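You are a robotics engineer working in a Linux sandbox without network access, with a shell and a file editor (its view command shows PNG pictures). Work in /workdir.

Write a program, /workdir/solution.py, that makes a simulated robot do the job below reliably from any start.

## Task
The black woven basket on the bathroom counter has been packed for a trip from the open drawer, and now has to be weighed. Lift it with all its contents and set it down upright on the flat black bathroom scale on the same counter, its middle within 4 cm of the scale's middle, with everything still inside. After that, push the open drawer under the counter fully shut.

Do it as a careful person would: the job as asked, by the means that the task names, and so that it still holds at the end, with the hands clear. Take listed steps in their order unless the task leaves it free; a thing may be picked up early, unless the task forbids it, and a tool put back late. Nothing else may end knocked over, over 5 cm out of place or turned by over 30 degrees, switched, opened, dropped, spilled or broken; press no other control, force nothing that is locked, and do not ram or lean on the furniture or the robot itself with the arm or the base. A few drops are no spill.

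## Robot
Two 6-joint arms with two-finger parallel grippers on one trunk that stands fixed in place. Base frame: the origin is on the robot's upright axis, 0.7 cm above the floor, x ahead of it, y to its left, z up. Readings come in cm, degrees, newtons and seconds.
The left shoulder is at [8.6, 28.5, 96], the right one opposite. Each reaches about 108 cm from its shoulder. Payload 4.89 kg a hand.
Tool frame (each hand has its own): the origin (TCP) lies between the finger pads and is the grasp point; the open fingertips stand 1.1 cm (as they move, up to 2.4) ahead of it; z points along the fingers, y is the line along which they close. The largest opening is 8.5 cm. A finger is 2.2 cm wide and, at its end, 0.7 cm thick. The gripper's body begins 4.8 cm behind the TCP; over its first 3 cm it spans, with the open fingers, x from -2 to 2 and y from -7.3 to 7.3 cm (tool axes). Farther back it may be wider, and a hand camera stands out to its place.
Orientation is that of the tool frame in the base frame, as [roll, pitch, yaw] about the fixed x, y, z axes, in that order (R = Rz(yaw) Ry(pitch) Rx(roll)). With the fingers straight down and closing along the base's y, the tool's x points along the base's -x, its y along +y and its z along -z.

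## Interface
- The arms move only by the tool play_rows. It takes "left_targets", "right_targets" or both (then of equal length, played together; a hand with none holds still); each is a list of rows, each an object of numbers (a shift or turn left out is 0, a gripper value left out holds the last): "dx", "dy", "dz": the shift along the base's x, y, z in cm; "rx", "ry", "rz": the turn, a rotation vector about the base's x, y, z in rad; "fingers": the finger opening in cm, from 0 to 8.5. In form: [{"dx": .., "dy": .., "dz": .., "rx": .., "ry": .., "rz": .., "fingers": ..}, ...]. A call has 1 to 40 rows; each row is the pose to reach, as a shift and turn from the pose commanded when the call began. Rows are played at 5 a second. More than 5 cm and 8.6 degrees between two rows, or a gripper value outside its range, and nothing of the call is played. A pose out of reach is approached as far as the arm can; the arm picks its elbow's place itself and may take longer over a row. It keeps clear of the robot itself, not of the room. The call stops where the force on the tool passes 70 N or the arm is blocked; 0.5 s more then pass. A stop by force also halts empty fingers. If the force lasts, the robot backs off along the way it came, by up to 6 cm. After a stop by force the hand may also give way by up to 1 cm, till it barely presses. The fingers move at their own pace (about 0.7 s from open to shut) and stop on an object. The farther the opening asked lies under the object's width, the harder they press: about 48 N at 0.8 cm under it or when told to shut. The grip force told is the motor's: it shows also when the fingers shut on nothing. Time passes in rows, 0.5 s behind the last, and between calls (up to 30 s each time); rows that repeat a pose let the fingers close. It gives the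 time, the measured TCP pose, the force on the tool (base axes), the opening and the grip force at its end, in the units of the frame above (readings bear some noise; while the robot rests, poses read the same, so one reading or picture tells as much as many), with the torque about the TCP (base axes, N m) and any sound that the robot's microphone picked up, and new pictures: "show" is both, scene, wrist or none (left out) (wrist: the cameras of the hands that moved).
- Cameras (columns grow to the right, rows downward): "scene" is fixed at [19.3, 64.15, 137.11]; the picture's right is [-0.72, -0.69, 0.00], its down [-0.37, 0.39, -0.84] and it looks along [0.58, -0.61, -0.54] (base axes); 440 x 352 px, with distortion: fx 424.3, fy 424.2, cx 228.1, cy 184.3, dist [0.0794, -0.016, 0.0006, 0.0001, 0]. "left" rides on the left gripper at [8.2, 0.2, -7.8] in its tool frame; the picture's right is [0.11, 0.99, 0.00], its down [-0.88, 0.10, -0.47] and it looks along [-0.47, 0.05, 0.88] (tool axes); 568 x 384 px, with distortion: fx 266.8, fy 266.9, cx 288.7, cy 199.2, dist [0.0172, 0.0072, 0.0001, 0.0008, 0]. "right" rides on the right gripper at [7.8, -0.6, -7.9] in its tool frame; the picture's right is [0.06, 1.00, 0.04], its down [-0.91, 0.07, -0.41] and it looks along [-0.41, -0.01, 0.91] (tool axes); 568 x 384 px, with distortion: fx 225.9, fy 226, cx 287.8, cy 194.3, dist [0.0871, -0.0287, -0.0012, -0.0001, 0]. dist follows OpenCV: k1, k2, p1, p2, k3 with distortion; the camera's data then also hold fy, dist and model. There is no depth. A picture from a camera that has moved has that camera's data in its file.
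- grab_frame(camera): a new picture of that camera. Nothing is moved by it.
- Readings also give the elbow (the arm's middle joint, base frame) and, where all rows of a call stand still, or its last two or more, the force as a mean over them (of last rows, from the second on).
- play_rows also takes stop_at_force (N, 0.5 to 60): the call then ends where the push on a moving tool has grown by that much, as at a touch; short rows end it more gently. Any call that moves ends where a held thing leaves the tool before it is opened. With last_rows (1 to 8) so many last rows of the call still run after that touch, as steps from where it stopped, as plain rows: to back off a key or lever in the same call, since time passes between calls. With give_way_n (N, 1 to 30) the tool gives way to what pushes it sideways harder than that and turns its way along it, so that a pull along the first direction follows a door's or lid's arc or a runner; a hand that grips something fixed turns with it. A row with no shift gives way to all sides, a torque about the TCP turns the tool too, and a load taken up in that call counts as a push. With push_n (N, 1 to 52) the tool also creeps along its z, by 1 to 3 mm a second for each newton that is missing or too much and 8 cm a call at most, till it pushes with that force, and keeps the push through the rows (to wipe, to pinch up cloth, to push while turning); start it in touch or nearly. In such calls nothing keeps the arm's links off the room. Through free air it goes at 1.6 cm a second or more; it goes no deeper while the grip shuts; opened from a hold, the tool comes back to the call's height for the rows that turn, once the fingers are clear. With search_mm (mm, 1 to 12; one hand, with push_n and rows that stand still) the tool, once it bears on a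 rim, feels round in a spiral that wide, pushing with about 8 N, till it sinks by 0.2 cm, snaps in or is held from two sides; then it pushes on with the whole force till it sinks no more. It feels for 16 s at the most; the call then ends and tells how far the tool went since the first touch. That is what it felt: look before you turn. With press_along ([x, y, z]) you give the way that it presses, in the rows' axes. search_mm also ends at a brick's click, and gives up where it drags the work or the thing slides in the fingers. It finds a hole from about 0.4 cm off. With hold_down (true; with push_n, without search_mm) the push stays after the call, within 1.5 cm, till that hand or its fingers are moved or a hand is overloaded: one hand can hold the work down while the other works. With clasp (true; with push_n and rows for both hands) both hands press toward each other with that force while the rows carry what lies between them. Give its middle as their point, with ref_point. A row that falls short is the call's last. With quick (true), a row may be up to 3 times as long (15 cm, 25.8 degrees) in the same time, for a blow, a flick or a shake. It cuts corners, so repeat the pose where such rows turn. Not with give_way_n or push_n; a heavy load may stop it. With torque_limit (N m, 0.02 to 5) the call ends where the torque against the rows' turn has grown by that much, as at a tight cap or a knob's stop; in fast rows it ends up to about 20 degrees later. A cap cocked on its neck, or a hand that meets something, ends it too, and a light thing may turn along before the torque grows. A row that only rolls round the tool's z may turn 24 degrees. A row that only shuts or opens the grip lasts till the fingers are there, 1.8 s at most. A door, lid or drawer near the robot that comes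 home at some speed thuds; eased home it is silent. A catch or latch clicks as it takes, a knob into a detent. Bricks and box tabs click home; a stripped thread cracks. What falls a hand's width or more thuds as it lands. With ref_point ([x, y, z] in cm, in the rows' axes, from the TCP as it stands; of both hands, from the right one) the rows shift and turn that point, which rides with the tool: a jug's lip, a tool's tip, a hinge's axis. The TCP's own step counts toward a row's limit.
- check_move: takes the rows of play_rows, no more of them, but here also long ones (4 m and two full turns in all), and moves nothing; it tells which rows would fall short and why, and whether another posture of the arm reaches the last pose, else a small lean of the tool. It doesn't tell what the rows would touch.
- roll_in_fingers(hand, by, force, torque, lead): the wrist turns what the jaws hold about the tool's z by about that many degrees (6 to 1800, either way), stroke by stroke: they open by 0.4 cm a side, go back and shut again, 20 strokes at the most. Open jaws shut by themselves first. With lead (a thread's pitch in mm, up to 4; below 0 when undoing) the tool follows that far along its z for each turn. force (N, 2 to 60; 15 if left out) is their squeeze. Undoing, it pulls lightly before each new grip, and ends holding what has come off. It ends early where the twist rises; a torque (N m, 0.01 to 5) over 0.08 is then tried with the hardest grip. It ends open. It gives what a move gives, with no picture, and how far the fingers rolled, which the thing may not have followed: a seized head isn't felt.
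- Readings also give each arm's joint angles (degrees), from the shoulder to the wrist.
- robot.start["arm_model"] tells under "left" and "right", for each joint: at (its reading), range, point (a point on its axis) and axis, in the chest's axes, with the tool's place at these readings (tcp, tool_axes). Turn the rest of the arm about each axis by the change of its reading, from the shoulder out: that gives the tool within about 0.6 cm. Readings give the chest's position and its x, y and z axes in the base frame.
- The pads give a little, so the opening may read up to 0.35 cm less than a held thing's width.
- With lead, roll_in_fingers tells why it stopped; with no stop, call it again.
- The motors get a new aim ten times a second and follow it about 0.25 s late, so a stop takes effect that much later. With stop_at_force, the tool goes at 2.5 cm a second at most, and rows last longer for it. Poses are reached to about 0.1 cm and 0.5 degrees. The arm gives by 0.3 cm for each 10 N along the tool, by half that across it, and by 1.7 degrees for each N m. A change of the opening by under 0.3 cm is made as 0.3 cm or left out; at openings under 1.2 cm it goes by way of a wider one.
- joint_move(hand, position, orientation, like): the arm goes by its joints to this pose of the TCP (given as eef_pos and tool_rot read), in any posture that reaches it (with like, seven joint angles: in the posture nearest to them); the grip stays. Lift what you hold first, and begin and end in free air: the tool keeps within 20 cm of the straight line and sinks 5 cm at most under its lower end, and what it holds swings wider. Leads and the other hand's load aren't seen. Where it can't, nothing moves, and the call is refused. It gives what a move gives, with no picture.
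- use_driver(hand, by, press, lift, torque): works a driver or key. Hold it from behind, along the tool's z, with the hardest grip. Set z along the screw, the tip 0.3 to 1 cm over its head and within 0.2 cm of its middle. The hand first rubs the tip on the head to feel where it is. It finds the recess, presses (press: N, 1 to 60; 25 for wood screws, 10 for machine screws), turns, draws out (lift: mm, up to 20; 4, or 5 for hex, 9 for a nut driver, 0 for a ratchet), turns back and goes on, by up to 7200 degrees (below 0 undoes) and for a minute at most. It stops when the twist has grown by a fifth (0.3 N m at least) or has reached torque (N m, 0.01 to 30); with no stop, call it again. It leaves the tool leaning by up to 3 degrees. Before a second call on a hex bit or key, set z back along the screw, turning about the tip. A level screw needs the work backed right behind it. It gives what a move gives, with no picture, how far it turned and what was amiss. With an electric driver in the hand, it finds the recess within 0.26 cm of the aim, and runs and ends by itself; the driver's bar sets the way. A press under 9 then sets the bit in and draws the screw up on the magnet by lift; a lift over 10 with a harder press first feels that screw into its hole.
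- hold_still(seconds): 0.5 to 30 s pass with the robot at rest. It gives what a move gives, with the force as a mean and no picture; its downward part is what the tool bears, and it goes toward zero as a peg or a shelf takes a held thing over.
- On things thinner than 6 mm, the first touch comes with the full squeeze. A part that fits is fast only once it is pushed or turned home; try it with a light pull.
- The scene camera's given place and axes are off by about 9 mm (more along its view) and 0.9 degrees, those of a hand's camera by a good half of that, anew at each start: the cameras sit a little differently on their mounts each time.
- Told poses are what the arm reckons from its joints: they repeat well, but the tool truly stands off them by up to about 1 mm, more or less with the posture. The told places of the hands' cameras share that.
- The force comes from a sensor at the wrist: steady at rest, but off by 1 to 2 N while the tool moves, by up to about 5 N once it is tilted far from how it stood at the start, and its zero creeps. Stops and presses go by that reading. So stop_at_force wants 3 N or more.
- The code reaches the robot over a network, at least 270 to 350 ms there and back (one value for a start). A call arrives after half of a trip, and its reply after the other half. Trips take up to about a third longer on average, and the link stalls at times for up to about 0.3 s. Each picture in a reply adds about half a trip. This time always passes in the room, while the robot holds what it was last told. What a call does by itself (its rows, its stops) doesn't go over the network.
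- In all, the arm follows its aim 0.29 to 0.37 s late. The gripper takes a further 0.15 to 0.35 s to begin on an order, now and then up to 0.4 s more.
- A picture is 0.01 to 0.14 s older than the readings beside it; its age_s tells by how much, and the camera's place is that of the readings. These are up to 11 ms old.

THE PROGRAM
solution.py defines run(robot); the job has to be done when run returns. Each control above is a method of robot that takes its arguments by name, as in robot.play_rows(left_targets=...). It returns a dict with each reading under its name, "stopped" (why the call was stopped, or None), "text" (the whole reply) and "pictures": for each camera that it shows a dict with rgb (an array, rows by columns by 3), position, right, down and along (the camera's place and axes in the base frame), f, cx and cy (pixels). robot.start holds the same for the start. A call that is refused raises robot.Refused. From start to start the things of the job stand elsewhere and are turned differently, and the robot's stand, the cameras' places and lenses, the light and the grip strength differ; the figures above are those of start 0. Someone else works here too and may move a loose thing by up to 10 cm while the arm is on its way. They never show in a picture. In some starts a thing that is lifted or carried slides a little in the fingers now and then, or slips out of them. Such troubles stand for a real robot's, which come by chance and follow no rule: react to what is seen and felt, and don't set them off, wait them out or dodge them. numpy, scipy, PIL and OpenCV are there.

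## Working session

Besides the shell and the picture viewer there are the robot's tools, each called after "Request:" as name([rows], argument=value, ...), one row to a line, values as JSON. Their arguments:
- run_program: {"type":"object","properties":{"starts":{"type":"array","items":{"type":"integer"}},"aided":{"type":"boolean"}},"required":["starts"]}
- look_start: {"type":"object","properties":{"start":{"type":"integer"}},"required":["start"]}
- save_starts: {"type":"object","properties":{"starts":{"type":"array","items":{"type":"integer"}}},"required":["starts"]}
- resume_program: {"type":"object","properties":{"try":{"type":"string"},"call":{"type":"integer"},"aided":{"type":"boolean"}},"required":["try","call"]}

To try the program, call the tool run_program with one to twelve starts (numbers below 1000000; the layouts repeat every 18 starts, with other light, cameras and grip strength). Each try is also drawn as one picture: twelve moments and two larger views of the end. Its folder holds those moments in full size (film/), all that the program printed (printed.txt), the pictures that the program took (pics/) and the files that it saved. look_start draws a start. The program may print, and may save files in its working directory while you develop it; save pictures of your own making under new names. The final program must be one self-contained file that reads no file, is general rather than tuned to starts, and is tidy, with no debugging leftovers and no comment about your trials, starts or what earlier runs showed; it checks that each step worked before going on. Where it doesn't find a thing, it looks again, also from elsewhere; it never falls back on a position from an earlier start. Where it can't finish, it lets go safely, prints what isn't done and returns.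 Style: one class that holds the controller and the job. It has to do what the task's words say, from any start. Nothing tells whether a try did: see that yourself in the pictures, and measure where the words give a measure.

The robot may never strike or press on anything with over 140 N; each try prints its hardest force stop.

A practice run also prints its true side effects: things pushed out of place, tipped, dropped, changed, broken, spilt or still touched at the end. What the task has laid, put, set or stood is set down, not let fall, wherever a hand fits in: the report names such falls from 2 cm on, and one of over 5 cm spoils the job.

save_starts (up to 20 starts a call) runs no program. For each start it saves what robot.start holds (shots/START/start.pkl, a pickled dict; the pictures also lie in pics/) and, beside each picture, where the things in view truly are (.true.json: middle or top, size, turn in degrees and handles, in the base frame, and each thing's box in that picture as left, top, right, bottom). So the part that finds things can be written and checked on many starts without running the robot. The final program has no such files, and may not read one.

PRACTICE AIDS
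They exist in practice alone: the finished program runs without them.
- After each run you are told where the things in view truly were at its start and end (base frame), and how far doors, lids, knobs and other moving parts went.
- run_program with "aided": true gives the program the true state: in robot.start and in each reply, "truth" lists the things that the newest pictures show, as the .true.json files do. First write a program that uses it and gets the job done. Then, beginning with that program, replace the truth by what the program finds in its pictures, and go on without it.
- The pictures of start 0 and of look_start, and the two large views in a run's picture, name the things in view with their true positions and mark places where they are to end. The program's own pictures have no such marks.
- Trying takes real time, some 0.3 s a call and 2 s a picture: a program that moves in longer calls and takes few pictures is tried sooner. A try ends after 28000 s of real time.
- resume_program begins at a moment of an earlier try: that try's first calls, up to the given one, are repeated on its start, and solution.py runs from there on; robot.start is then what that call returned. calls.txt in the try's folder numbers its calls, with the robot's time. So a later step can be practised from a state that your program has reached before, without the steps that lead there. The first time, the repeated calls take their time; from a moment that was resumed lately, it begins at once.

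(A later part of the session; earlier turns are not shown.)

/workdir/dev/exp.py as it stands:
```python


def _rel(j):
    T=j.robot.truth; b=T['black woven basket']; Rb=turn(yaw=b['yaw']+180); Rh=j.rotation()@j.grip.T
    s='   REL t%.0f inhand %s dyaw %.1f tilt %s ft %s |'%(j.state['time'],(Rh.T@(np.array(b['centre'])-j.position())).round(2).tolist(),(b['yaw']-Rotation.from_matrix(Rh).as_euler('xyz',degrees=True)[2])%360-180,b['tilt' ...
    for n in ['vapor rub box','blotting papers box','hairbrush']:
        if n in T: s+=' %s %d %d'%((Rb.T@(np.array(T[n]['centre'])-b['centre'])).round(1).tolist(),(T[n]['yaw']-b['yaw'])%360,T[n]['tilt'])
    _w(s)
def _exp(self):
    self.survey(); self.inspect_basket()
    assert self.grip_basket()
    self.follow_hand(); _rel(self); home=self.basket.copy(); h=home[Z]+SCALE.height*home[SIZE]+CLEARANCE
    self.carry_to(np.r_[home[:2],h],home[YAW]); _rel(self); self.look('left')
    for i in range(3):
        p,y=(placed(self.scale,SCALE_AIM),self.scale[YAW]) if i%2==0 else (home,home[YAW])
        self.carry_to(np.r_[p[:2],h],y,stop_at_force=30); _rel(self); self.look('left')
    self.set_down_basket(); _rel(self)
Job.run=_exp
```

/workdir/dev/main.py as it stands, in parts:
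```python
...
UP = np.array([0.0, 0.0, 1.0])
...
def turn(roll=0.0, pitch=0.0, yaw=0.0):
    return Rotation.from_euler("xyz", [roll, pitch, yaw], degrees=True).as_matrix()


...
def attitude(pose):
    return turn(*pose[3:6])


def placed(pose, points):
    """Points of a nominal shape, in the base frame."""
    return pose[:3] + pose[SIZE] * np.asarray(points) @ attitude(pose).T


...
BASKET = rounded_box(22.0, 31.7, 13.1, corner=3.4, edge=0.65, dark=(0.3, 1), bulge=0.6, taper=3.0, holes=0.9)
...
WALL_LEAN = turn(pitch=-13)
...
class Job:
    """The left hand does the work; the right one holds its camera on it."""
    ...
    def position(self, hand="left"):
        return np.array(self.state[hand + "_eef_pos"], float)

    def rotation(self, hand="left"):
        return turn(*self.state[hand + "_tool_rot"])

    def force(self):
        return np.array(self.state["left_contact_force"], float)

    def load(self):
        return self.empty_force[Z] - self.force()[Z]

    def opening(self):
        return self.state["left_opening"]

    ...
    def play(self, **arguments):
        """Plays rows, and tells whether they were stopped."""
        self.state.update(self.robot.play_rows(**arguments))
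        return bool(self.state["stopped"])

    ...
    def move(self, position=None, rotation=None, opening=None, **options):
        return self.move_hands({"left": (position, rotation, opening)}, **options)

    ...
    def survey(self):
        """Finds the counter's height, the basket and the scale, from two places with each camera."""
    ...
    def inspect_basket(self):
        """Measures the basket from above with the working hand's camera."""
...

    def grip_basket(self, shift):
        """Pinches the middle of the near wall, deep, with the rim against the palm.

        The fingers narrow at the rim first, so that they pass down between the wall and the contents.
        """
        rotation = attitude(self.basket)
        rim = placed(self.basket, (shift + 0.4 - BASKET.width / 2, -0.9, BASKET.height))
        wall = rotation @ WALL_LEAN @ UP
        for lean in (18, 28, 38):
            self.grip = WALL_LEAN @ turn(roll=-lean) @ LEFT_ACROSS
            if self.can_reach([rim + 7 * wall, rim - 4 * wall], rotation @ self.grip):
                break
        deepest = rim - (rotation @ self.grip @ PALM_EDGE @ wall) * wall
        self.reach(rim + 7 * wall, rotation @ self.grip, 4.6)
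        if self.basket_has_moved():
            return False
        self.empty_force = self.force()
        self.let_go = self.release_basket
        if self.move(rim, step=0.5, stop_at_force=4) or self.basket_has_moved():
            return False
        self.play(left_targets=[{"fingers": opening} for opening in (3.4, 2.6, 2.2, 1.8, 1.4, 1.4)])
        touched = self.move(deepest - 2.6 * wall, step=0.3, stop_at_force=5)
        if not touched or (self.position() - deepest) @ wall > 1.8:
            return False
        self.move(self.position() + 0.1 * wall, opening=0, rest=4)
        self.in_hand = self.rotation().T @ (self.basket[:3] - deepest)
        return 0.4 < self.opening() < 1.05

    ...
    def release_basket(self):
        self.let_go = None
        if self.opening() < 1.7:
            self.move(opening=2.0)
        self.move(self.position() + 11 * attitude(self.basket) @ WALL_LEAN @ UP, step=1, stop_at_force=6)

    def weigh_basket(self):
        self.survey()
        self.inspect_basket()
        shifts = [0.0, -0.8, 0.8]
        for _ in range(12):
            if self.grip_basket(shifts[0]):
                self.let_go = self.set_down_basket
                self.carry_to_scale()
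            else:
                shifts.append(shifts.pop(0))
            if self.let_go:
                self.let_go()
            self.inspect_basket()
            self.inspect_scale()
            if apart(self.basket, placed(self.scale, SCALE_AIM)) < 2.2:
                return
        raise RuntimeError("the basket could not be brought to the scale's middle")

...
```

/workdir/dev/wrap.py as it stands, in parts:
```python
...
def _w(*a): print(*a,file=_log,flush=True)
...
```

```bash
cd /workdir; grep -v -e inspect_scale -e 'LOC scale' -e release_basket runs/033_start215/log.txt | cut -c1-200 | head -90
```

```text
1 survey 1.5 [51.48, 21.96, 122.99] [0.1, -0.1, -0.4] [0.0, 0.02, 0.0] 8.51 0.0 [70.7, -29.9, 92.1] 180.0 0 [-1.3, -6.8] [3.1, 5.1] 10.39 
2 survey 5.1 [78.03, 18.05, 122.06] [-1.0, -0.2, -0.4] [0.04, -0.12, 0.08] 8.51 0.0 [70.7, -29.9, 92.1] 180.0 0 [-1.3, -6.8] [3.1, 5.1] 10.39 
5 survey 8.4 [77.97, 35.98, 121.95] [-1.1, -0.5, -0.3] [0.07, -0.14, 0.09] 8.51 0.1 [70.7, -29.9, 92.1] 180.0 0 [-1.3, -6.8] [3.1, 5.1] 10.39 
  LOC basket 2 [70.71, -29.45, 85.33, -0.0, -0.0, -0.31, 1.07] sight 0.70 share 0.94 score 0.85 
8 inspect_basket 15.9 [61.71, -23.49, 120.32] [-0.6, -0.2, -0.6] [0.03, -0.08, 0.07] 8.51 0.0 [70.7, -29.9, 92.1] 180.0 0 [-1.3, -6.8] [3.1, 5.1] 10.39 
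  LOC basket 1 [71.15, -30.15, 85.16, 0.0, 0.0, -0.03, 1.07] sight 0.82 share 0.93 score 0.45 
12 grip_basket 19.7 [58.26, -31.08, 105.99] [-0.7, 0.0, -0.3] [0.02, -0.08, 0.05] 4.64 0.0 [70.7, -29.9, 92.1] 180.0 0 [-1.3, -6.8] [3.1, 5.1] 10.39 
14 grip_basket 24.5 [59.79, -31.09, 99.12] [-0.6, 0.2, -0.1] [-0.01, -0.08, 0.05] 4.64 0.0 [70.7, -29.9, 92.1] 180.0 0 [-1.3, -6.8] [3.1, 5.1] 10.39 
16 grip_basket 27.9 [59.75, -31.11, 99.11] [-3.1, -0.7, -0.7] [0.06, 0.0, 0.07] 1.44 1.2 [70.7, -29.9, 92.1] 180.0 0 [-1.3, -6.8] [3.2, 5.1] 10.39 
17 grip_basket 29.5 [59.78, -31.08, 98.99] [-1.5, 0.4, -2.8] [0.04, -0.03, 0.05] 1.44 0.5 [70.7, -29.9, 92.1] 180.0 0 [-1.2, -6.8] [3.2, 5.1] 10.39 stopped in row 3 (left hand): TOUCH
   REL t30 inhand [10.94, 1.2, -6.86] dyaw 0.1 tilt 0 ft [-13.9, 0.2] | [-1.2, -6.8, 3.4] 8 0 [-0.1, 5.2, 0.3] 86 0 [3.2, 5.1, 3.5] 264 0
21 inspect_basket 39.4 [62.19, -24.18, 120.12] [-1.1, -0.3, -0.8] [0.01, -0.17, 0.09] 8.51 0.2 [70.7, -29.9, 92.1] 180.0 0 [-1.2, -6.8] [3.2, 5.1] 10.39 
  LOC basket 1 [71.14, -30.19, 85.14, 0.0, 0.0, 0.08, 1.07] sight 0.92 share 0.92 score 0.50 
28 grip_basket 51.5 [57.31, -31.2, 105.89] [-0.5, -0.2, -0.7] [0.03, -0.08, 0.05] 4.64 0.1 [70.7, -29.9, 92.1] 180.0 0 [-1.2, -6.8] [3.2, 5.1] 10.39 
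30 grip_basket 56.0 [59.09, -31.14, 99.12] [-0.7, -0.3, -0.5] [0.05, -0.1, 0.06] 4.64 0.0 [70.7, -29.9, 92.1] 180.0 0 [-1.2, -6.8] [3.2, 5.1] 10.39 
32 grip_basket 59.2 [59.13, -31.14, 99.14] [1.2, -0.1, 0.1] [0.03, -0.09, 0.09] 1.44 0.5 [70.7, -29.9, 92.1] 180.0 0 [-1.3, -6.8] [3.2, 5.1] 10.39 
33 grip_basket 60.9 [59.21, -31.16, 98.8] [0.4, -0.1, -1.0] [0.04, -0.11, 0.07] 1.4 0.5 [70.7, -29.9, 92.1] 180.0 0 [-1.3, -6.8] [3.1, 5.1] 10.39 stopped in row 4 (left hand): TOUCH
   REL t61 inhand [11.48, 1.32, -6.71] dyaw 0.3 tilt 0 ft [-13.7, 0.3] | [-1.3, -6.8, 3.4] 8 0 [-0.2, 5.2, 0.3] 86 0 [3.1, 5.1, 3.5] 264 0
37 inspect_basket 70.9 [62.14, -24.22, 120.1] [-1.1, -0.4, -0.5] [0.05, -0.15, 0.11] 8.51 0.1 [70.7, -29.9, 92.1] 180.0 0 [-1.3, -6.8] [3.1, 5.1] 10.39 
  LOC basket 1 [71.09, -30.2, 85.11, 0.0, 0.0, -0.15, 1.07] sight 0.92 share 0.91 score 0.50 
44 grip_basket 82.9 [59.06, -31.18, 105.82] [-0.7, -0.1, -0.6] [0.02, -0.09, 0.06] 4.64 0.1 [70.7, -29.9, 92.1] 180.0 0 [-1.3, -6.8] [3.1, 5.1] 10.39 
46 grip_basket 87.5 [60.61, -31.15, 99.16] [-1.1, -0.4, -0.4] [0.07, -0.15, 0.09] 4.64 0.1 [70.7, -29.9, 92.1] 180.0 0 [-1.3, -6.8] [3.1, 5.1] 10.39 
48 grip_basket 91.5 [60.59, -31.13, 99.16] [-2.6, -1.1, -2.1] [0.06, -0.04, 0.08] 1.44 0.7 [71.6, -29.8, 92.2] -180.0 0 [-1.3, -6.8] [3.0, 5.1] 10.39 
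49 grip_basket 92.9 [60.58, -31.13, 98.99] [-2.2, 0.0, -2.5] [0.06, -0.13, 0.1] 1.4 0.9 [71.5, -29.8, 92.1] -180.0 0 [-1.2, -6.9] [3.1, 5.1] 10.39 stopped in row 3 (left hand): TOUCH
   REL t93 inhand [10.96, 1.34, -6.83] dyaw 0.0 tilt 0 ft [-13.9, 0.1] | [-1.2, -6.9, 3.4] 8 0 [-0.2, 5.2, 0.3] 86 0 [3.1, 5.1, 3.5] 264 0
53 inspect_basket 102.7 [62.13, -24.22, 120.08] [-1.2, -0.7, -0.7] [0.05, -0.16, 0.12] 8.51 0.0 [71.5, -29.8, 92.1] -180.0 0 [-1.2, -6.9] [3.1, 5.1] 10.39 
  LOC basket 1 [71.98, -30.11, 85.15, 0.0, 0.0, 0.48, 1.07] sight 0.90 share 0.89 score 0.45 
60 grip_basket 114.6 [59.04, -31.18, 105.87] [-0.7, -0.3, -0.5] [0.04, -0.07, 0.06] 4.64 0.0 [71.5, -29.8, 92.1] -180.0 0 [-1.2, -6.9] [3.1, 5.1] 10.39 
62 grip_basket 119.1 [60.73, -31.16, 99.17] [-0.9, -0.3, -0.5] [0.03, -0.12, 0.07] 4.64 0.1 [71.5, -29.8, 92.1] -180.0 0 [-1.2, -6.9] [3.1, 5.1] 10.39 
64 grip_basket 122.3 [60.64, -31.18, 99.16] [-3.6, -0.3, -0.9] [0.03, -0.04, 0.08] 1.48 1.1 [71.6, -29.8, 92.1] -180.0 0 [-1.2, -6.9] [3.1, 5.1] 10.39 
65 grip_basket 124.0 [60.79, -31.16, 98.58] [-1.7, 0.3, -2.0] [0.04, -0.1, 0.06] 1.44 0.6 [71.6, -29.8, 92.1] -180.0 0 [-1.1, -6.9] [3.1, 5.1] 10.39 stopped in row 5 (left hand): TOUCH
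   REL t124 inhand [10.83, 1.23, -6.48] dyaw -0.6 tilt 0 ft [-13.5, 0.5] | [-1.1, -6.9, 3.4] 8 0 [-0.2, 5.2, 0.3] 86 0 [3.1, 5.1, 3.5] 264 0
69 inspect_basket 134.9 [62.95, -24.11, 120.15] [-1.2, -0.6, -0.5] [0.08, -0.14, 0.12] 8.51 0.1 [71.6, -29.8, 92.1] -180.0 0 [-1.1, -6.9] [3.1, 5.1] 10.39 
  LOC basket 1 [72.04, -30.13, 85.16, 0.0, -0.0, 0.6, 1.07] sight 0.92 share 0.90 score 0.49 
76 grip_basket 147.1 [58.3, -31.32, 105.94] [-1.2, 0.1, -0.8] [-0.01, -0.16, 0.08] 4.61 0.0 [71.6, -29.8, 92.1] -180.0 0 [-1.1, -6.9] [3.1, 5.1] 10.39 
78 grip_basket 151.7 [59.85, -31.24, 99.11] [-1.2, -0.3, -0.6] [0.04, -0.16, 0.09] 4.61 0.0 [71.6, -29.8, 92.1] -180.0 0 [-1.1, -6.9] [3.1, 5.1] 10.39 
80 grip_basket 155.0 [59.98, -31.18, 99.19] [1.6, 0.1, 0.6] [0.01, -0.13, 0.09] 1.48 1.5 [71.6, -29.8, 92.1] -180.0 0 [-1.2, -6.9] [3.1, 5.1] 10.39 
81 grip_basket 156.8 [60.08, -31.19, 98.8] [-0.2, -0.1, -1.3] [0.02, -0.11, 0.05] 1.44 0.4 [71.6, -29.8, 92.1] -180.0 0 [-1.3, -6.9] [3.0, 5.1] 10.39 stopped in row 4 (left hand): TOUCH
   REL t157 inhand [11.52, 1.22, -6.73] dyaw -0.8 tilt 0 ft [-13.7, 0.3] | [-1.3, -6.9, 3.4] 8 0 [-0.3, 5.2, 0.3] 86 0 [3.0, 5.1, 3.5] 264 0
85 inspect_basket 166.9 [63.09, -24.13, 120.19] [-1.3, -0.5, -0.7] [0.04, -0.17, 0.12] 8.51 0.0 [71.5, -29.8, 92.1] -180.0 0 [-1.2, -6.9] [3.1, 5.1] 10.39 
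  LOC basket 1 [71.96, -30.16, 85.19, 0.0, 0.0, 0.3, 1.07] sight 0.92 share 0.91 score 0.49 
92 grip_basket 178.9 [59.89, -31.21, 105.9] [-1.2, -0.2, -0.9] [0.01, -0.16, 0.08] 4.64 0.1 [71.5, -29.8, 92.1] -180.0 0 [-1.2, -6.9] [3.1, 5.1] 10.39 
94 grip_basket 183.4 [61.6, -31.19, 99.18] [-1.1, -0.4, -0.7] [0.04, -0.17, 0.08] 4.64 0.0 [71.5, -29.8, 92.1] -180.0 0 [-1.2, -6.9] [3.1, 5.1] 10.39 
96 grip_basket 187.2 [61.47, -31.2, 99.14] [-3.7, -1.2, -2.1] [0.01, -0.09, 0.08] 1.44 1.4 [72.4, -29.8, 92.1] -179.0 0 [-1.3, -6.8] [3.1, 5.1] 10.39 
97 grip_basket 188.7 [61.49, -31.18, 99.01] [-2.4, 0.2, -2.6] [0.07, -0.13, 0.1] 1.44 0.1 [72.4, -29.8, 92.1] -179.0 0 [-1.3, -6.9] [3.1, 5.1] 10.39 stopped in row 3 (left hand): TOUCH
   REL t189 inhand [10.93, 1.28, -6.9] dyaw 0.4 tilt 0 ft [-13.9, 0.1] | [-1.2, -6.9, 3.4] 8 0 [-0.2, 5.2, 0.3] 86 0 [3.1, 5.1, 3.5] 264 0
101 inspect_basket 199.2 [63.02, -24.16, 120.19] [-1.1, -0.4, -0.8] [0.01, -0.14, 0.12] 8.51 0.1 [72.4, -29.8, 92.1] -179.0 0 [-1.2, -6.9] [3.1, 5.1] 10.39 
  LOC basket 1 [72.89, -30.09, 85.15, 0.0, 0.0, 1.07, 1.07] sight 0.91 share 0.90 score 0.46 
108 grip_basket 211.5 [59.96, -31.32, 105.89] [-1.3, 0.0, -0.4] [0.01, -0.16, 0.07] 4.64 0.0 [72.4, -29.8, 92.1] -179.0 0 [-1.2, -6.9] [3.1, 5.1] 10.39 
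110 grip_basket 216.1 [61.7, -31.26, 99.13] [-1.3, -0.3, 0.0] [0.05, -0.15, 0.1] 4.64 0.0 [72.4, -29.8, 92.1] -179.0 0 [-1.2, -6.9] [3.1, 5.1] 10.39 
112 grip_basket 219.4 [61.58, -31.3, 99.09] [-3.9, -0.9, -0.9] [0.08, -0.1, 0.12] 1.48 1.7 [72.5, -29.8, 92.1] -179.0 0 [-1.3, -6.9] [3.1, 5.1] 10.39 
113 grip_basket 221.0 [61.66, -31.25, 98.81] [-2.1, -0.3, -2.8] [0.07, -0.13, 0.09] 1.44 0.7 [72.5, -29.8, 92.1] -179.0 0 [-1.2, -6.9] [3.1, 5.1] 10.39 stopped in row 4 (left hand): TOUCH
   REL t221 inhand [10.91, 1.23, -6.64] dyaw -0.3 tilt 0 ft [-13.7, 0.4] | [-1.2, -6.9, 3.4] 8 0 [-0.1, 5.2, 0.3] 86 0 [3.1, 5.1, 3.5] 264 0
117 inspect_basket 231.4 [63.89, -24.16, 120.15] [-1.4, -0.4, -0.8] [0.02, -0.18, 0.12] 8.51 0.1 [72.5, -29.8, 92.1] -179.0 0 [-1.2, -6.9] [3.1, 5.1] 10.39 
  LOC basket 1 [72.95, -30.13, 85.18, 0.0, 0.0, 1.08, 1.07] sight 0.92 share 0.92 score 0.49 
124 grip_basket 243.3 [59.2, -31.4, 105.93] [-1.0, 0.0, -0.5] [-0.01, -0.13, 0.06] 4.61 0.2 [72.5, -29.8, 92.1] -179.0 0 [-1.2, -6.9] [3.1, 5.1] 10.39 
126 grip_basket 247.8 [60.89, -31.28, 99.23] [-1.0, 0.0, -0.3] [0.0, -0.15, 0.08] 4.61 0.1 [72.5, -29.8, 92.1] -179.0 0 [-1.2, -6.9] [3.1, 5.1] 10.39 
128 grip_basket 251.0 [60.93, -31.28, 99.26] [1.4, 0.0, 0.5] [0.01, -0.14, 0.1] 1.44 1.1 [72.5, -29.8, 92.1] -179.0 0 [-1.2, -6.9] [3.1, 5.0] 10.39 
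129 grip_basket 252.8 [61.06, -31.33, 98.65] [0.9, 0.3, -2.3] [-0.01, -0.13, 0.09] 1.4 0.6 [72.5, -29.8, 92.1] -179.0 0 [-1.3, -6.9] [3.1, 5.0] 10.39 stopped in row 5 (left hand): TOUCH
   REL t253 inhand [11.5, 1.26, -6.5] dyaw -0.3 tilt 0 ft [-13.6, 0.4] | [-1.3, -6.9, 3.4] 8 0 [-0.2, 5.2, 0.3] 86 0 [3.1, 5.0, 3.5] 264 0
133 inspect_basket 262.8 [63.95, -24.14, 120.2] [-1.4, -0.3, -0.7] [0.02, -0.17, 0.11] 8.51 0.0 [72.5, -29.8, 92.1] -179.0 0 [-1.3, -6.9] [3.1, 5.0] 10.39 
  LOC basket 1 [72.89, -30.11, 85.16, 0.0, 0.0, 0.89, 1.07] sight 0.92 share 0.92 score 0.49 
140 grip_basket 274.5 [60.88, -31.31, 105.92] [-1.0, -0.1, -0.1] [0.03, -0.13, 0.07] 4.64 0.0 [72.5, -29.8, 92.1] -179.0 0 [-1.3, -6.9] [3.1, 5.0] 10.39 
142 grip_basket 279.1 [62.53, -31.21, 99.21] [-1.0, 0.0, 0.0] [0.02, -0.13, 0.08] 4.64 0.2 [72.5, -29.8, 92.1] -179.0 0 [-1.3, -6.9] [3.1, 5.0] 10.39 
144 grip_basket 282.2 [62.46, -31.2, 99.08] [-3.1, -0.2, -1.8] [0.02, -0.11, 0.07] 1.4 1.3 [73.4, -29.7, 92.1] -179.0 0 [-1.2, -6.9] [3.1, 5.1] 10.39 
145 grip_basket 283.7 [62.47, -31.2, 99.0] [-1.6, 0.4, -1.6] [0.02, -0.09, 0.06] 1.4 0.0 [73.5, -29.7, 92.1] -179.0 0 [-1.2, -6.9] [3.0, 5.1] 10.39 stopped in row 3 (left hand): TOUCH
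   REL t284 inhand [11.03, 1.32, -6.93] dyaw 0.1 tilt 0 ft [-13.9, 0.1] | [-1.2, -6.9, 3.4] 8 0 [-0.3, 5.2, 0.3] 86 0 [3.0, 5.1, 3.5] 264 0
149 inspect_basket 294.3 [63.81, -24.11, 120.15] [-1.3, -0.2, -0.8] [-0.01, -0.17, 0.11] 8.51 0.0 [73.5, -29.7, 92.1] -179.0 0 [-1.2, -6.9] [3.0, 5.1] 10.39 
  LOC basket 1 [73.89, -30.01, 85.15, 0.0, 0.0, 1.26, 1.07] sight 0.90 share 0.91 score 0.48 
156 grip_basket 306.3 [61.0, -31.28, 105.98] [-0.7, 0.5, -0.1] [-0.05, -0.08, 0.04] 4.64 0.1 [73.5, -29.7, 92.1] -179.0 0 [-1.2, -6.9] [3.0, 5.1] 10.39 
158 grip_basket 311.0 [62.65, -31.24, 99.15] [-1.3, -0.1, -0.1] [0.04, -0.17, 0.08] 4.64 0.0 [73.5, -29.7, 92.1] -179.0 0 [-1.2, -6.9] [3.0, 5.1] 10.39 
160 grip_basket 313.9 [62.56, -31.27, 99.11] [-3.6, -0.6, -0.4] [0.04, -0.05, 0.08] 1.4 1.7 [73.5, -29.7, 92.1] -179.0 0 [-1.2, -6.9] [3.0, 5.1] 10.39 
161 grip_basket 315.5 [62.62, -31.25, 99.04] [-1.8, 0.2, -2.3] [0.0, -0.09, 0.06] 1.4 0.5 [73.6, -29.7, 92.1] -179.0 0 [-1.2, -6.9] [3.0, 5.1] 10.39 stopped in row 3 (left hand): TOUCH
   REL t316 inhand [11.04, 1.25, -6.8] dyaw -0.4 tilt 0 ft [-13.9, 0.2] | [-1.2, -6.9, 3.3] 8 0 [-0.3, 5.2, 0.2] 86 0 [3.0, 5.1, 3.4] 265 0
165 inspect_basket 325.4 [64.91, -23.99, 120.1] [-1.2, -0.3, -0.6] [0.01, -0.16, 0.11] 8.51 0.0 [73.5, -29.7, 92.1] -179.0 0 [-1.1, -6.9] [3.1, 5.1] 10.39 
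  LOC basket 1 [73.95, -30.05, 85.15, 0.0, 0.0, 1.54, 1.07] sight 0.91 share 0.92 score 0.49 
172 grip_basket 337.5 [60.25, -31.37, 105.86] [-0.8, -0.1, -0.3] [0.03, -0.09, 0.07] 4.64 0.1 [73.5, -29.7, 92.1] -179.0 0 [-1.1, -6.9] [3.1, 5.1] 10.39 
174 grip_basket 342.1 [61.87, -31.3, 99.19] [-1.0, 0.2, -0.1] [-0.01, -0.13, 0.06] 4.64 0.0 [73.5, -29.7, 92.1] -179.0 0 [-1.1, -6.9] [3.1, 5.1] 10.39 
176 grip_basket 345.3 [61.94, -31.28, 99.25] [1.7, 0.6, 0.7] [-0.03, -0.16, 0.1] 1.44 1.4 [73.5, -29.7, 92.1] -179.0 0 [-1.2, -6.9] [3.1, 5.0] 10.39 
177 grip_basket 346.9 [61.96, -31.27, 98.95] [-0.6, 0.1, -0.7] [0.01, -0.12, 0.05] 1.4 0.3 [73.4, -29.7, 92.1] -179.0 0 [-1.2, -6.9] [3.1, 5.0] 10.39 stopped in row 4 (left hand): TOUCH
   REL t347 inhand [11.53, 1.25, -6.76] dyaw -0.6 tilt 0 ft [-13.9, 0.1] | [-1.2, -6.9, 3.4] 8 0 [-0.1, 5.2, 0.3] 86 0 [3.1, 5.0, 3.5] 264 0
181 inspect_basket 357.0 [64.92, -24.02, 120.09] [-1.1, 0.0, -0.7] [-0.01, -0.15, 0.08] 8.51 0.2 [73.4, -29.7, 92.1] -179.0 0 [-1.2, -6.9] [3.1, 5.0] 10.39 
  LOC basket 1 [73.88, -30.06, 85.15, 0.0, 0.0, 1.18, 1.07] sight 0.91 share 0.92 score 0.49 
188 grip_basket 369.1 [61.87, -31.32, 105.85] [-0.8, 0.2, -0.3] [-0.01, -0.1, 0.06] 4.64 0.1 [73.4, -29.7, 92.1] -179.0 0 [-1.2, -6.9] [3.1, 5.0] 10.39 
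190 grip_basket 373.7 [63.45, -31.2, 99.21] [-0.9, 0.4, 0.0] [-0.04, -0.11, 0.06] 4.64 0.1 [73.4, -29.7, 92.1] -179.0 0 [-1.2, -6.9] [3.1, 5.0] 10.39 
192 grip_basket 377.7 [63.37, -31.22, 99.13] [-3.0, -0.6, -1.2] [-0.02, -0.01, 0.06] 1.44 1.1 [74.3, -29.7, 92.1] -179.0 0 [-1.1, -6.9] [3.0, 5.1] 10.39 
193 grip_basket 379.2 [63.45, -31.24, 99.01] [-1.9, 0.7, -2.4] [-0.05, -0.1, 0.04] 1.4 0.1 [74.4, -29.7, 92.1] -179.0 0 [-1.2, -6.9] [3.0, 5.1] 10.39 stopped in row 3 (left hand): TOUCH
   REL t379 inhand [11.0, 1.21, -6.9] dyaw -0.4 tilt 0 ft [-13.9, 0.2] | [-1.2, -6.9, 3.4] 9 0 [-0.2, 5.2, 0.3] 86 0 [3.0, 5.1, 3.5] 265 0
197 inspect_basket 389.4 [64.86, -24.05, 120.12] [-1.2, -0.2, -0.4] [0.02, -0.15, 0.11] 8.51 0.0 [74.4, -29.7, 92.1] -179.0 0 [-1.2, -6.9] [3.0, 5.1] 10.39 
  LOC basket 1 [74.81, -29.99, 85.16, 0.0, 0.0, 1.47, 1.07] sight 0.90 share 0.91 score 0.49 
```

```bash
cd /workdir/dev; python3 - <<'E'
import pickle
R=pickle.load(open('/workdir/runs/033_start215/rec.pkl','rb'))
print([k for k in R[16][2] if k not in('truth',)])
print(R[16][2]['text'][:1500])
print(R[17][2]['text'][:900])
E
cat > rimx.py <<'E'
def _x(self):
    wall=turn(pitch=-13)@UP; p0=self.position(); ac=self.rotation()[:,1]; f0=self.force()
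    def rep(t): _w('   >>',t,'off %.2f'%((self.position()-p0)@ac),'depth %.2f'%((p0-self.position())@wall),'side %.1f'%((self.force()-f0)@ac),'open',self.opening(),self.state['left_finger_force'],self.state['left_tool_rot'])
    _w('across',ac)
    for i in range(3): self.move(rest=3); rep('rest')
    self.play(left_targets=[{"fingers": o} for o in (3.4, 2.6, 2.2, 1.8, 1.4, 1.4,1.4,1.4)]); rep('narrow')
    s=np.sign(ac[0])
    for d in (0.1,0.2,0.3,0.4,0.5,0.6,0.7,0.35):
        self.move(p0-s*d*ac,rest=3); rep('shift')
    self.move(opening=0,rest=4); rep('shut')
    self.move(opening=1.8,rest=3); rep('1.8')
    for d in (0.2,0.1,0,-0.1,-0.2,0.35,0.5,0.6,0.7,0.8,0.9,0.35):
        self.move(p0-s*d*ac,rest=3); rep('shift')
    self.move(opening=4.6,rest=3); self.move(p0+s*0.8*ac,rest=3); rep('wide')
    self.play(left_targets=[{"fingers": o} for o in (3.4, 2.6, 2.2, 1.8, 1.4, 1.4,1.4,1.4)],give_way_n=1); rep('narrow giving')
    self.move(opening=1.8,rest=3); rep('1.8')
    self.move(self.position()-7*wall,step=0.3,stop_at_force=5); rep('down')
    self.move(self.position() + 0.1 * wall, opening=0, rest=4); rep('shut')
Job.run=_x
E
cat main.py wrap.py rimx.py > ../solution.py
```

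```text
['stopped', 'text', 'time', 'left_eef_pos', 'left_tool_rot', 'left_contact_force', 'left_mean force', 'left_moment', 'left_opening', 'left_finger_force', 'left_joint angles', 'left_elbow', 'right_eef_pos', 'right_tool_rot', 'right_contact_force', 'right_mean force', 'right_moment', 'right_opening', 'right_finger_force', 'right_joint angles', 'right_elbow', "left joints allow a turn about the tool's z of", 'chest position', 'chest axes', 'pictures']
time: 27.9
left_eef_pos: [59.75, -31.11, 99.11]
left_tool_rot: [-166.6, -17.6, -94.2]
left_contact_force: [-3.1, -0.7, -0.7]
left_mean force: [-1.37, -0.15, -0.35]
left_moment: [0.06, 0.0, 0.07]
left_opening: 1.44
left_finger_force: 1.2
left_joint angles: [44.0, 49.8, 0.0, 48.3, 119.7, 85.6, 132.7]
left_elbow: [28.89, 18.92, 123.4]
right_eef_pos: [62.67, -60.46, 121.39]
right_tool_rot: [155.3, -52.2, 109.7]
right_contact_force: [0.7, -0.5, -1.1]
right_mean force: [0.7, -0.3, -0.99]
right_moment: [0.16, -0.01, 0.03]
right_opening: 8.51
right_finger_force: 0.1
right_joint angles: [-47.7, 25.0, 0.0, 54.7, 37.7, 48.5, 18.4]
right_elbow: [18.62, -54.81, 134.51]
left joints allow a turn about the tool's z of: [300.0, -40.0]
chest position: [0.0, 0.0, 96.0]
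chest axes: [[1.0, 0.0, 0.0001], [0.0, 1.0, 0.0], [-0.0001, 0.0, 1.0]]
time: 29.5
left_eef_pos: [59.78, -31.08, 98.99]
left_tool_rot: [-166.5, -17.6, -94.2]
left_contact_force: [-1.5, 0.4, -2.8]
left_moment: [0.04, -0.03, 0.05]
left_opening: 1.44
left_finger_force: 0.5
left_joint angles: [44.0, 49.9, 0.0, 48.4, 119.9, 85.6, 132.7]
left_elbow: [28.89, 18.92, 123.4]
right_eef_pos: [62.68, -60.46, 121.38]
right_tool_rot: [155.3, -52.2, 109.7]
right_contact_force: [1.0, -0.2, -0.8]
right_moment: [0.1, 0.01, 0.04]
right_opening: 8.51
right_finger_force: 0.1
right_joint angles: [-47.7, 25.0, 0.0, 54.7, 37.7, 48.5, 18.4]
right_elbow: [18.62, -54.81, 134.51]
left joints allow a turn about the tool's z of: [300.0, -40.0]
chest position: [0.01, 0.0, 96.0]
chest axes: [[1.0, 0.0, 0.0], [0.0, 1.0, 0.0], [0.0, 0.0, 1.0]]
stopped in row 3 (left hand): the force on the tool changed by as much as was asked; the commanded pose now lies on the row's line, as far along as the
```

Request:
resume_program(try="033_start215", call=14, aided=true)

```text
start 215: the program ran to its end; ended at 92 s after 32 calls; force stops 0; side effects: black basket is still touched; picture: runs/034_start215/film.png
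truly, at the start (base frame, cm): black woven basket middle [70.7, -29.9, 92.1], turned 180.0 degrees; bathroom scale pan top [86.5, 20.9, 87.6], turned -90.0 degrees; top far right counter drawer middle [75.2, 8.0, 64.1], slid to 10.39 (shut 0.0, open 39.5); hairbrush middle [73.8, -24.8, 95.6], turned 84.0 degrees; blotting papers box middle [70.5, -24.7, 92.4], turned -94.0 degrees; vapor rub box middle [69.4, -36.7, 95.5], turned -172.0 degrees; heat patches box middle [70.7, -25.7, 88.2], turned -90.0 degrees; cotton balls box middle [70.7, -36.7, 89.3], turned 180.0 degrees; room spray can middle [64.4, -52.3, 97.5], turned -100.0 degrees
truly, at the end (base frame, cm): black woven basket middle [71.7, -29.9, 92.1], turned 180.0 degrees; bathroom scale pan top [86.5, 20.9, 87.6], turned -90.0 degrees; top far right counter drawer middle [75.2, 8.0, 64.1], slid to 10.39 (shut 0.0, open 39.5); vapor rub box middle [70.5, -36.8, 95.5], turned -172.0 degrees; blotting papers box middle [71.5, -24.7, 92.4], turned -94.0 degrees; cotton balls box middle [71.7, -36.8, 89.3], turned 180.0 degrees; heat patches box middle [71.7, -25.8, 88.2], turned -90.0 degrees; hairbrush middle [74.9, -24.9, 95.6], turned 84.0 degrees; room spray can middle [64.4, -52.3, 97.5], turned -100.0 degrees; body mist can middle [74.0, -53.2, 96.4], turned -115.0 degrees; tanning mousse can middle [63.6, -68.6, 95.6], turned -125.0 degrees; basin stopper middle [89.1, -20.1, 86.5], turned 134.0 degrees; left arm of the red reading glasses middle [69.2, -62.3, 87.5], turned to 0.0 degrees (shut 0.0, open 80.0); scent refill can middle [88.7, -50.5, 97.0], turned -110.0 degrees; right arm of the red reading glasses middle [81.8, -66.1, 87.5], turned to 0.0 degrees (shut 0.0, open 80.0); soap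 dispenser pump middle [102.7, -16.3, 101.6], slid to -0.0 (shut 0.0, open 1.4)
truly, parts that move: top far right counter drawer slides from 0 (shut) to 395 (open) mm: 103.9 at the start, 103.9 to 103.9 on the way, 103.9 at the end; soap dispenser pump slides from 0 (shut) to 14 (open) mm: -0 at the start, -0 to -0 on the way, -0 at the end; left arm of the red reading glasses turns from 0 (shut) to 80 (open) degrees: 0 at the start, 0 to 0 on the way, 0 at the end; right arm of the red reading glasses turns from 0 (shut) to 80 (open) degrees: 0 at the start, 0 to 0 on the way, 0 at the end
```

```bash
cd /workdir; d=$(ls -d runs/* | tail -1); echo $d; grep -e '>>' -e across $d/log.txt | cut -c1-150; grep -v '>>' $d/log.txt | tail -7 | cut -c1-170
```

```text
runs/034_start215
across [-9.73868007e-01  1.01109831e-04 -2.27114716e-01]
   >> rest off 0.00 depth 0.00 side -0.1 open 4.64 0.1 [-166.2, -17.8, -94.3]
   >> rest off 0.00 depth 0.00 side -0.0 open 4.64 0.1 [-166.2, -17.8, -94.3]
   >> rest off 0.00 depth 0.00 side -0.0 open 4.64 0.0 [-166.2, -17.8, -94.3]
   >> narrow off 0.04 depth 0.00 side 2.5 open 1.44 1.4 [-166.6, -17.6, -94.2]
   >> shift off 0.04 depth 0.00 side 2.3 open 1.44 1.5 [-166.6, -17.6, -94.2]
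   >> shift off 0.13 depth -0.06 side 0.1 open 1.4 0.1 [-166.4, -17.6, -94.3]
   >> shift off 0.35 depth 0.00 side 0.2 open 1.4 0.1 [-166.4, -17.6, -94.2]
   >> shift off 0.35 depth 0.00 side 0.2 open 1.4 0.0 [-166.4, -17.6, -94.2]
   >> shift off 0.54 depth 0.08 side 0.0 open 1.4 0.0 [-166.4, -17.6, -94.2]
   >> shift off 0.59 depth -0.04 side 0.6 open 1.4 0.1 [-166.4, -17.6, -94.2]
   >> shift off 0.66 depth 0.00 side -2.5 open 1.48 1.3 [-166.4, -17.6, -94.2]
   >> shift off 0.43 depth 0.05 side 0.3 open 1.4 0.1 [-166.4, -17.6, -94.2]
   >> shut off 0.44 depth 0.02 side 0.8 open 0.88 27.5 [-166.7, -17.8, -94.2]
   >> 1.8 off 0.39 depth 0.01 side 0.3 open 1.84 0.0 [-166.3, -17.5, -94.3]
   >> shift off 0.27 depth 0.02 side 0.2 open 1.84 0.1 [-166.3, -17.5, -94.3]
   >> shift off 0.01 depth 0.01 side 0.2 open 1.84 0.1 [-166.3, -17.5, -94.3]
   >> shift off 0.01 depth -0.00 side 0.5 open 1.84 0.1 [-166.3, -17.5, -94.3]
   >> shift off -0.03 depth -0.00 side 1.4 open 1.84 0.8 [-166.4, -17.5, -94.3]
   >> shift off -0.08 depth -0.02 side 4.2 open 1.87 1.4 [-166.5, -17.4, -94.3]
   >> shift off 0.20 depth 0.04 side 0.4 open 1.84 0.1 [-166.3, -17.5, -94.3]
   >> shift off 0.47 depth -0.06 side 0.0 open 1.84 0.0 [-166.3, -17.5, -94.3]
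   >> shift off 0.55 depth 0.02 side -0.1 open 1.84 0.0 [-166.3, -17.5, -94.3]
   >> shift off 0.77 depth 0.01 side 0.2 open 1.84 0.1 [-166.3, -17.5, -94.3]
   >> shift off 0.85 depth -0.02 side 0.4 open 1.84 0.1 [-166.3, -17.5, -94.3]
   >> shift off 0.84 depth -0.03 side 0.4 open 1.84 0.1 [-166.3, -17.5, -94.3]
   >> shift off 0.36 depth 0.03 side 0.3 open 1.84 0.0 [-166.3, -17.5, -94.3]
   >> wide off -0.80 depth 0.04 side 0.5 open 4.64 0.0 [-166.3, -17.4, -94.3]
   >> narrow giving off -0.61 depth 0.10 side 2.1 open 1.4 1.1 [-166.6, -17.4, -94.2]
   >> 1.8 off -0.61 depth 0.11 side -0.0 open 1.8 0.1 [-166.6, -17.4, -94.2]
   >> down off -0.61 depth 4.21 side 0.5 open 1.8 0.1 [-166.6, -17.4, -94.2]
   >> shut off -0.59 depth 4.19 side 2.8 open 0.76 28.1 [-166.9, -17.5, -93.9]
26 _x 75.2 [59.45, -31.08, 99.0] [-0.8, -0.2, -0.5] [0.01, -0.1, 0.05] 1.84 0.0 [70.6, -30.0, 92.1] 179.0 0 [-1.2, -6.8] [3.1, 5.2] 10.39 
27 _x 77.7 [59.45, -31.08, 99.0] [-0.9, 0.0, -0.6] [-0.01, -0.13, 0.05] 4.64 0.1 [70.6, -30.0, 92.1] 179.0 0 [-1.2, -6.8] [3.1, 5.2] 10.39 
28 _x 79.6 [60.58, -31.14, 99.25] [-1.1, -0.3, -0.3] [0.05, -0.14, 0.09] 4.64 0.0 [70.6, -30.0, 92.1] 179.0 0 [-1.2, -6.8] [3.1, 5.2] 10.39 
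29 _x 82.9 [60.41, -31.11, 99.15] [-2.3, 0.3, -1.9] [0.09, -0.07, 0.07] 1.4 1.1 [71.4, -29.9, 92.1] 180.0 0 [-1.3, -6.9] [3.1, 5.1] 10.39 
30 _x 85.1 [60.41, -31.11, 99.14] [-0.6, -0.5, -0.1] [0.08, -0.07, 0.06] 1.8 0.1 [71.4, -29.9, 92.1] 180.0 0 [-1.3, -6.9] [3.1, 5.1] 10.39 
31 _x 89.4 [61.34, -31.08, 95.15] [-1.2, -0.5, 0.4] [0.09, -0.1, 0.11] 1.8 0.1 [71.4, -29.9, 92.1] 180.0 0 [-1.3, -6.9] [3.1, 5.1] 10.39 stopped in row 17 (left hand): TO
32 _x 91.4 [61.32, -31.08, 95.16] [-3.4, 1.2, -0.4] [0.36, -0.19, 0.56] 0.76 28.1 [71.7, -29.9, 92.1] 180.0 0 [-1.3, -6.9] [3.2, 5.0] 10.39 
```

```bash
cd /workdir; python3 - <<'E'
import glob,re,numpy as np
free=[];nar=[];dep=[]
for f in sorted(glob.glob('runs/0[12-3]*/log.txt')):
    L=[l for l in open(f) if re.match(r'\d+ \w+ ',l)]
    prev=None;mx=0
    for l in L:
        m=re.match(r'(\d+) (\w+) ([\d.]+) (\[.*?\]) (\[.*?\]) (\[.*?\]) ([\d.-]+) ([\d.-]+)',l)
        if not m: continue
        name=m[2];p=np.array(eval(m[4]));F=np.array(eval(m[5]));o=float(m[7]);ff=float(m[8])
        if name in('survey','inspect_basket','inspect_scale','view_drawer'): mx=max(mx,ff)
        if name=='grip_basket' and prev and prev[0]=='grip_basket':
            if 1.2<o<1.6 and prev[3]>4: nar.append((f[5:17],round((F-prev[2])@[-.97,0,-.23],1),ff))
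            elif 1.2<o<1.6 and 1.2<prev[3]<1.6: dep.append((f[5:17],round(np.linalg.norm(p-prev[1]),1)))
        prev=(name,p,F,o)
    free.append(mx)
print(len(free),np.unique(free,return_counts=True))
for a,b in zip(nar,dep): print(a,b[1])
E
```

```text
69 (array([0. , 0.1, 0.2]), array([14, 34, 21]))
('031_start119', np.float64(-0.9), 0.2) 3.8
('031_start120', np.float64(0.3), 0.0) 4.7
('031_start209', np.float64(-0.3), 0.1) 5.2
('031_start210', np.float64(-2.2), 0.8) 1.6
('031_start210', np.float64(-2.0), 1.4) 2.0
('031_start210', np.float64(0.0), 0.0) 3.7
('033_start215', np.float64(2.6), 1.2) 0.1
('033_start215', np.float64(-2.0), 0.5) 0.3
('033_start215', np.float64(1.8), 0.7) 0.2
('033_start215', np.float64(2.7), 1.1) 0.6
('033_start215', np.float64(-3.0), 1.5) 0.4
('033_start215', np.float64(2.8), 1.4) 0.1
('033_start215', np.float64(2.7), 1.7) 0.3
('033_start215', np.float64(-2.5), 1.1) 0.6
('033_start215', np.float64(2.5), 1.3) 0.1
('033_start215', np.float64(2.3), 1.7) 0.1
('033_start215', np.float64(-2.8), 1.4) 0.3
('033_start215', np.float64(2.3), 1.1) 0.1
```

```bash
cd /workdir/dev; python3 - <<'E'
s=open('main.py').read()
old=s[s.index('    def grip_basket(self, shift):'):s.index('        wall = rotation @ WALL_LEAN @ UP')]
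new='''    def straddle_rim(self):
        """Pinches the rim and eases off till the narrowed fingers stand free on either side of it."""
        across, free = self.rotation()[:, 1], self.force()
        self.play(left_targets=[{"fingers": opening} for opening in (3.4, 2.6, 2.2, 1.8, 1.4, 1.05, 1.05)])
        self.move(opening=1.6, rest=2)
        for _ in range(4):
            if self.state["left_finger_force"] < 0.35:
                return
            self.move(self.position() + 0.3 * np.sign((self.force() - free) @ across) * across, rest=2)

    def grip_basket(self, along):
        """Pinches the near wall about its middle, deep, with the rim against the palm.

        The fingers narrow at the rim first, so that they pass down between the wall and the contents.
        """
        rotation = attitude(self.basket)
        rim = placed(self.basket, (0.4 - BASKET.width / 2, along, BASKET.height))
'''
s=s.replace(old,new)
s=s.replace('''        self.play(left_targets=[{"fingers": opening} for opening in (3.4, 2.6, 2.2, 1.8, 1.4, 1.4)])
        touched''','''        self.straddle_rim()
        touched''')
s=s.replace('''self.move(deepest - 2.6 * wall, step=0.3, stop_at_force=5)''','''self.move(self.position() + deepest - rim - 2.6 * wall, step=0.3, stop_at_force=5)''')
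s=s.replace('''        shifts = [0.0, -0.8, 0.8]''','''        places = [-0.9, -2.0, 0.2]''').replace('shifts[0]','places[0]').replace('shifts.append(shifts.pop(0))','places.append(places.pop(0))')
s=s.replace('if self.opening() < 1.7:','if self.opening() < 1.8:')
open('main.py','w').write(s)
E
diff main_v6.py main.py
cat > off.py <<'E'
_sr=Job.straddle_rim
def _x(self):
    self.survey(); self.inspect_basket()
    for e,al in ((0,-0.9),(-1.0,-0.9),(1.0,-0.9),(-0.5,-2.0),(0.5,0.2)):
        self.basket[:3]+=e*attitude(self.basket)[:,0]
        r=self.grip_basket(al); _w('   >> err',e,'along',al,r); _rel(self)
        self.release_basket(); self.inspect_basket()
Job.run=_x
E
(cat main.py wrap.py; echo "_run0=Job.run"; cat exp.py off.py) > ../solution.py
```

```text
480,481c480,491
<     def grip_basket(self, shift):
<         """Pinches the middle of the near wall, deep, with the rim against the palm.
---
>     def straddle_rim(self):
>         """Pinches the rim and eases off till the narrowed fingers stand free on either side of it."""
>         across, free = self.rotation()[:, 1], self.force()
>         self.play(left_targets=[{"fingers": opening} for opening in (3.4, 2.6, 2.2, 1.8, 1.4, 1.05, 1.05)])
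>         self.move(opening=1.6, rest=2)
>         for _ in range(4):
>             if self.state["left_finger_force"] < 0.35:
>                 return
>             self.move(self.position() + 0.3 * np.sign((self.force() - free) @ across) * across, rest=2)
> 
>     def grip_basket(self, along):
>         """Pinches the near wall about its middle, deep, with the rim against the palm.
486c496
<         rim = placed(self.basket, (shift + 0.4 - BASKET.width / 2, -0.9, BASKET.height))
---
>         rim = placed(self.basket, (0.4 - BASKET.width / 2, along, BASKET.height))
500,501c510,511
<         self.play(left_targets=[{"fingers": opening} for opening in (3.4, 2.6, 2.2, 1.8, 1.4, 1.4)])
<         touched = self.move(deepest - 2.6 * wall, step=0.3, stop_at_force=5)
---
>         self.straddle_rim()
>         touched = self.move(self.position() + deepest - rim - 2.6 * wall, step=0.3, stop_at_force=5)
559c569
<         if self.opening() < 1.7:
---
>         if self.opening() < 1.8:
566c576
<         shifts = [0.0, -0.8, 0.8]
---
>         places = [-0.9, -2.0, 0.2]
568c578
<             if self.grip_basket(shifts[0]):
---
>             if self.grip_basket(places[0]):
572c582
<                 shifts.append(shifts.pop(0))
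---
>                 places.append(places.pop(0))
```

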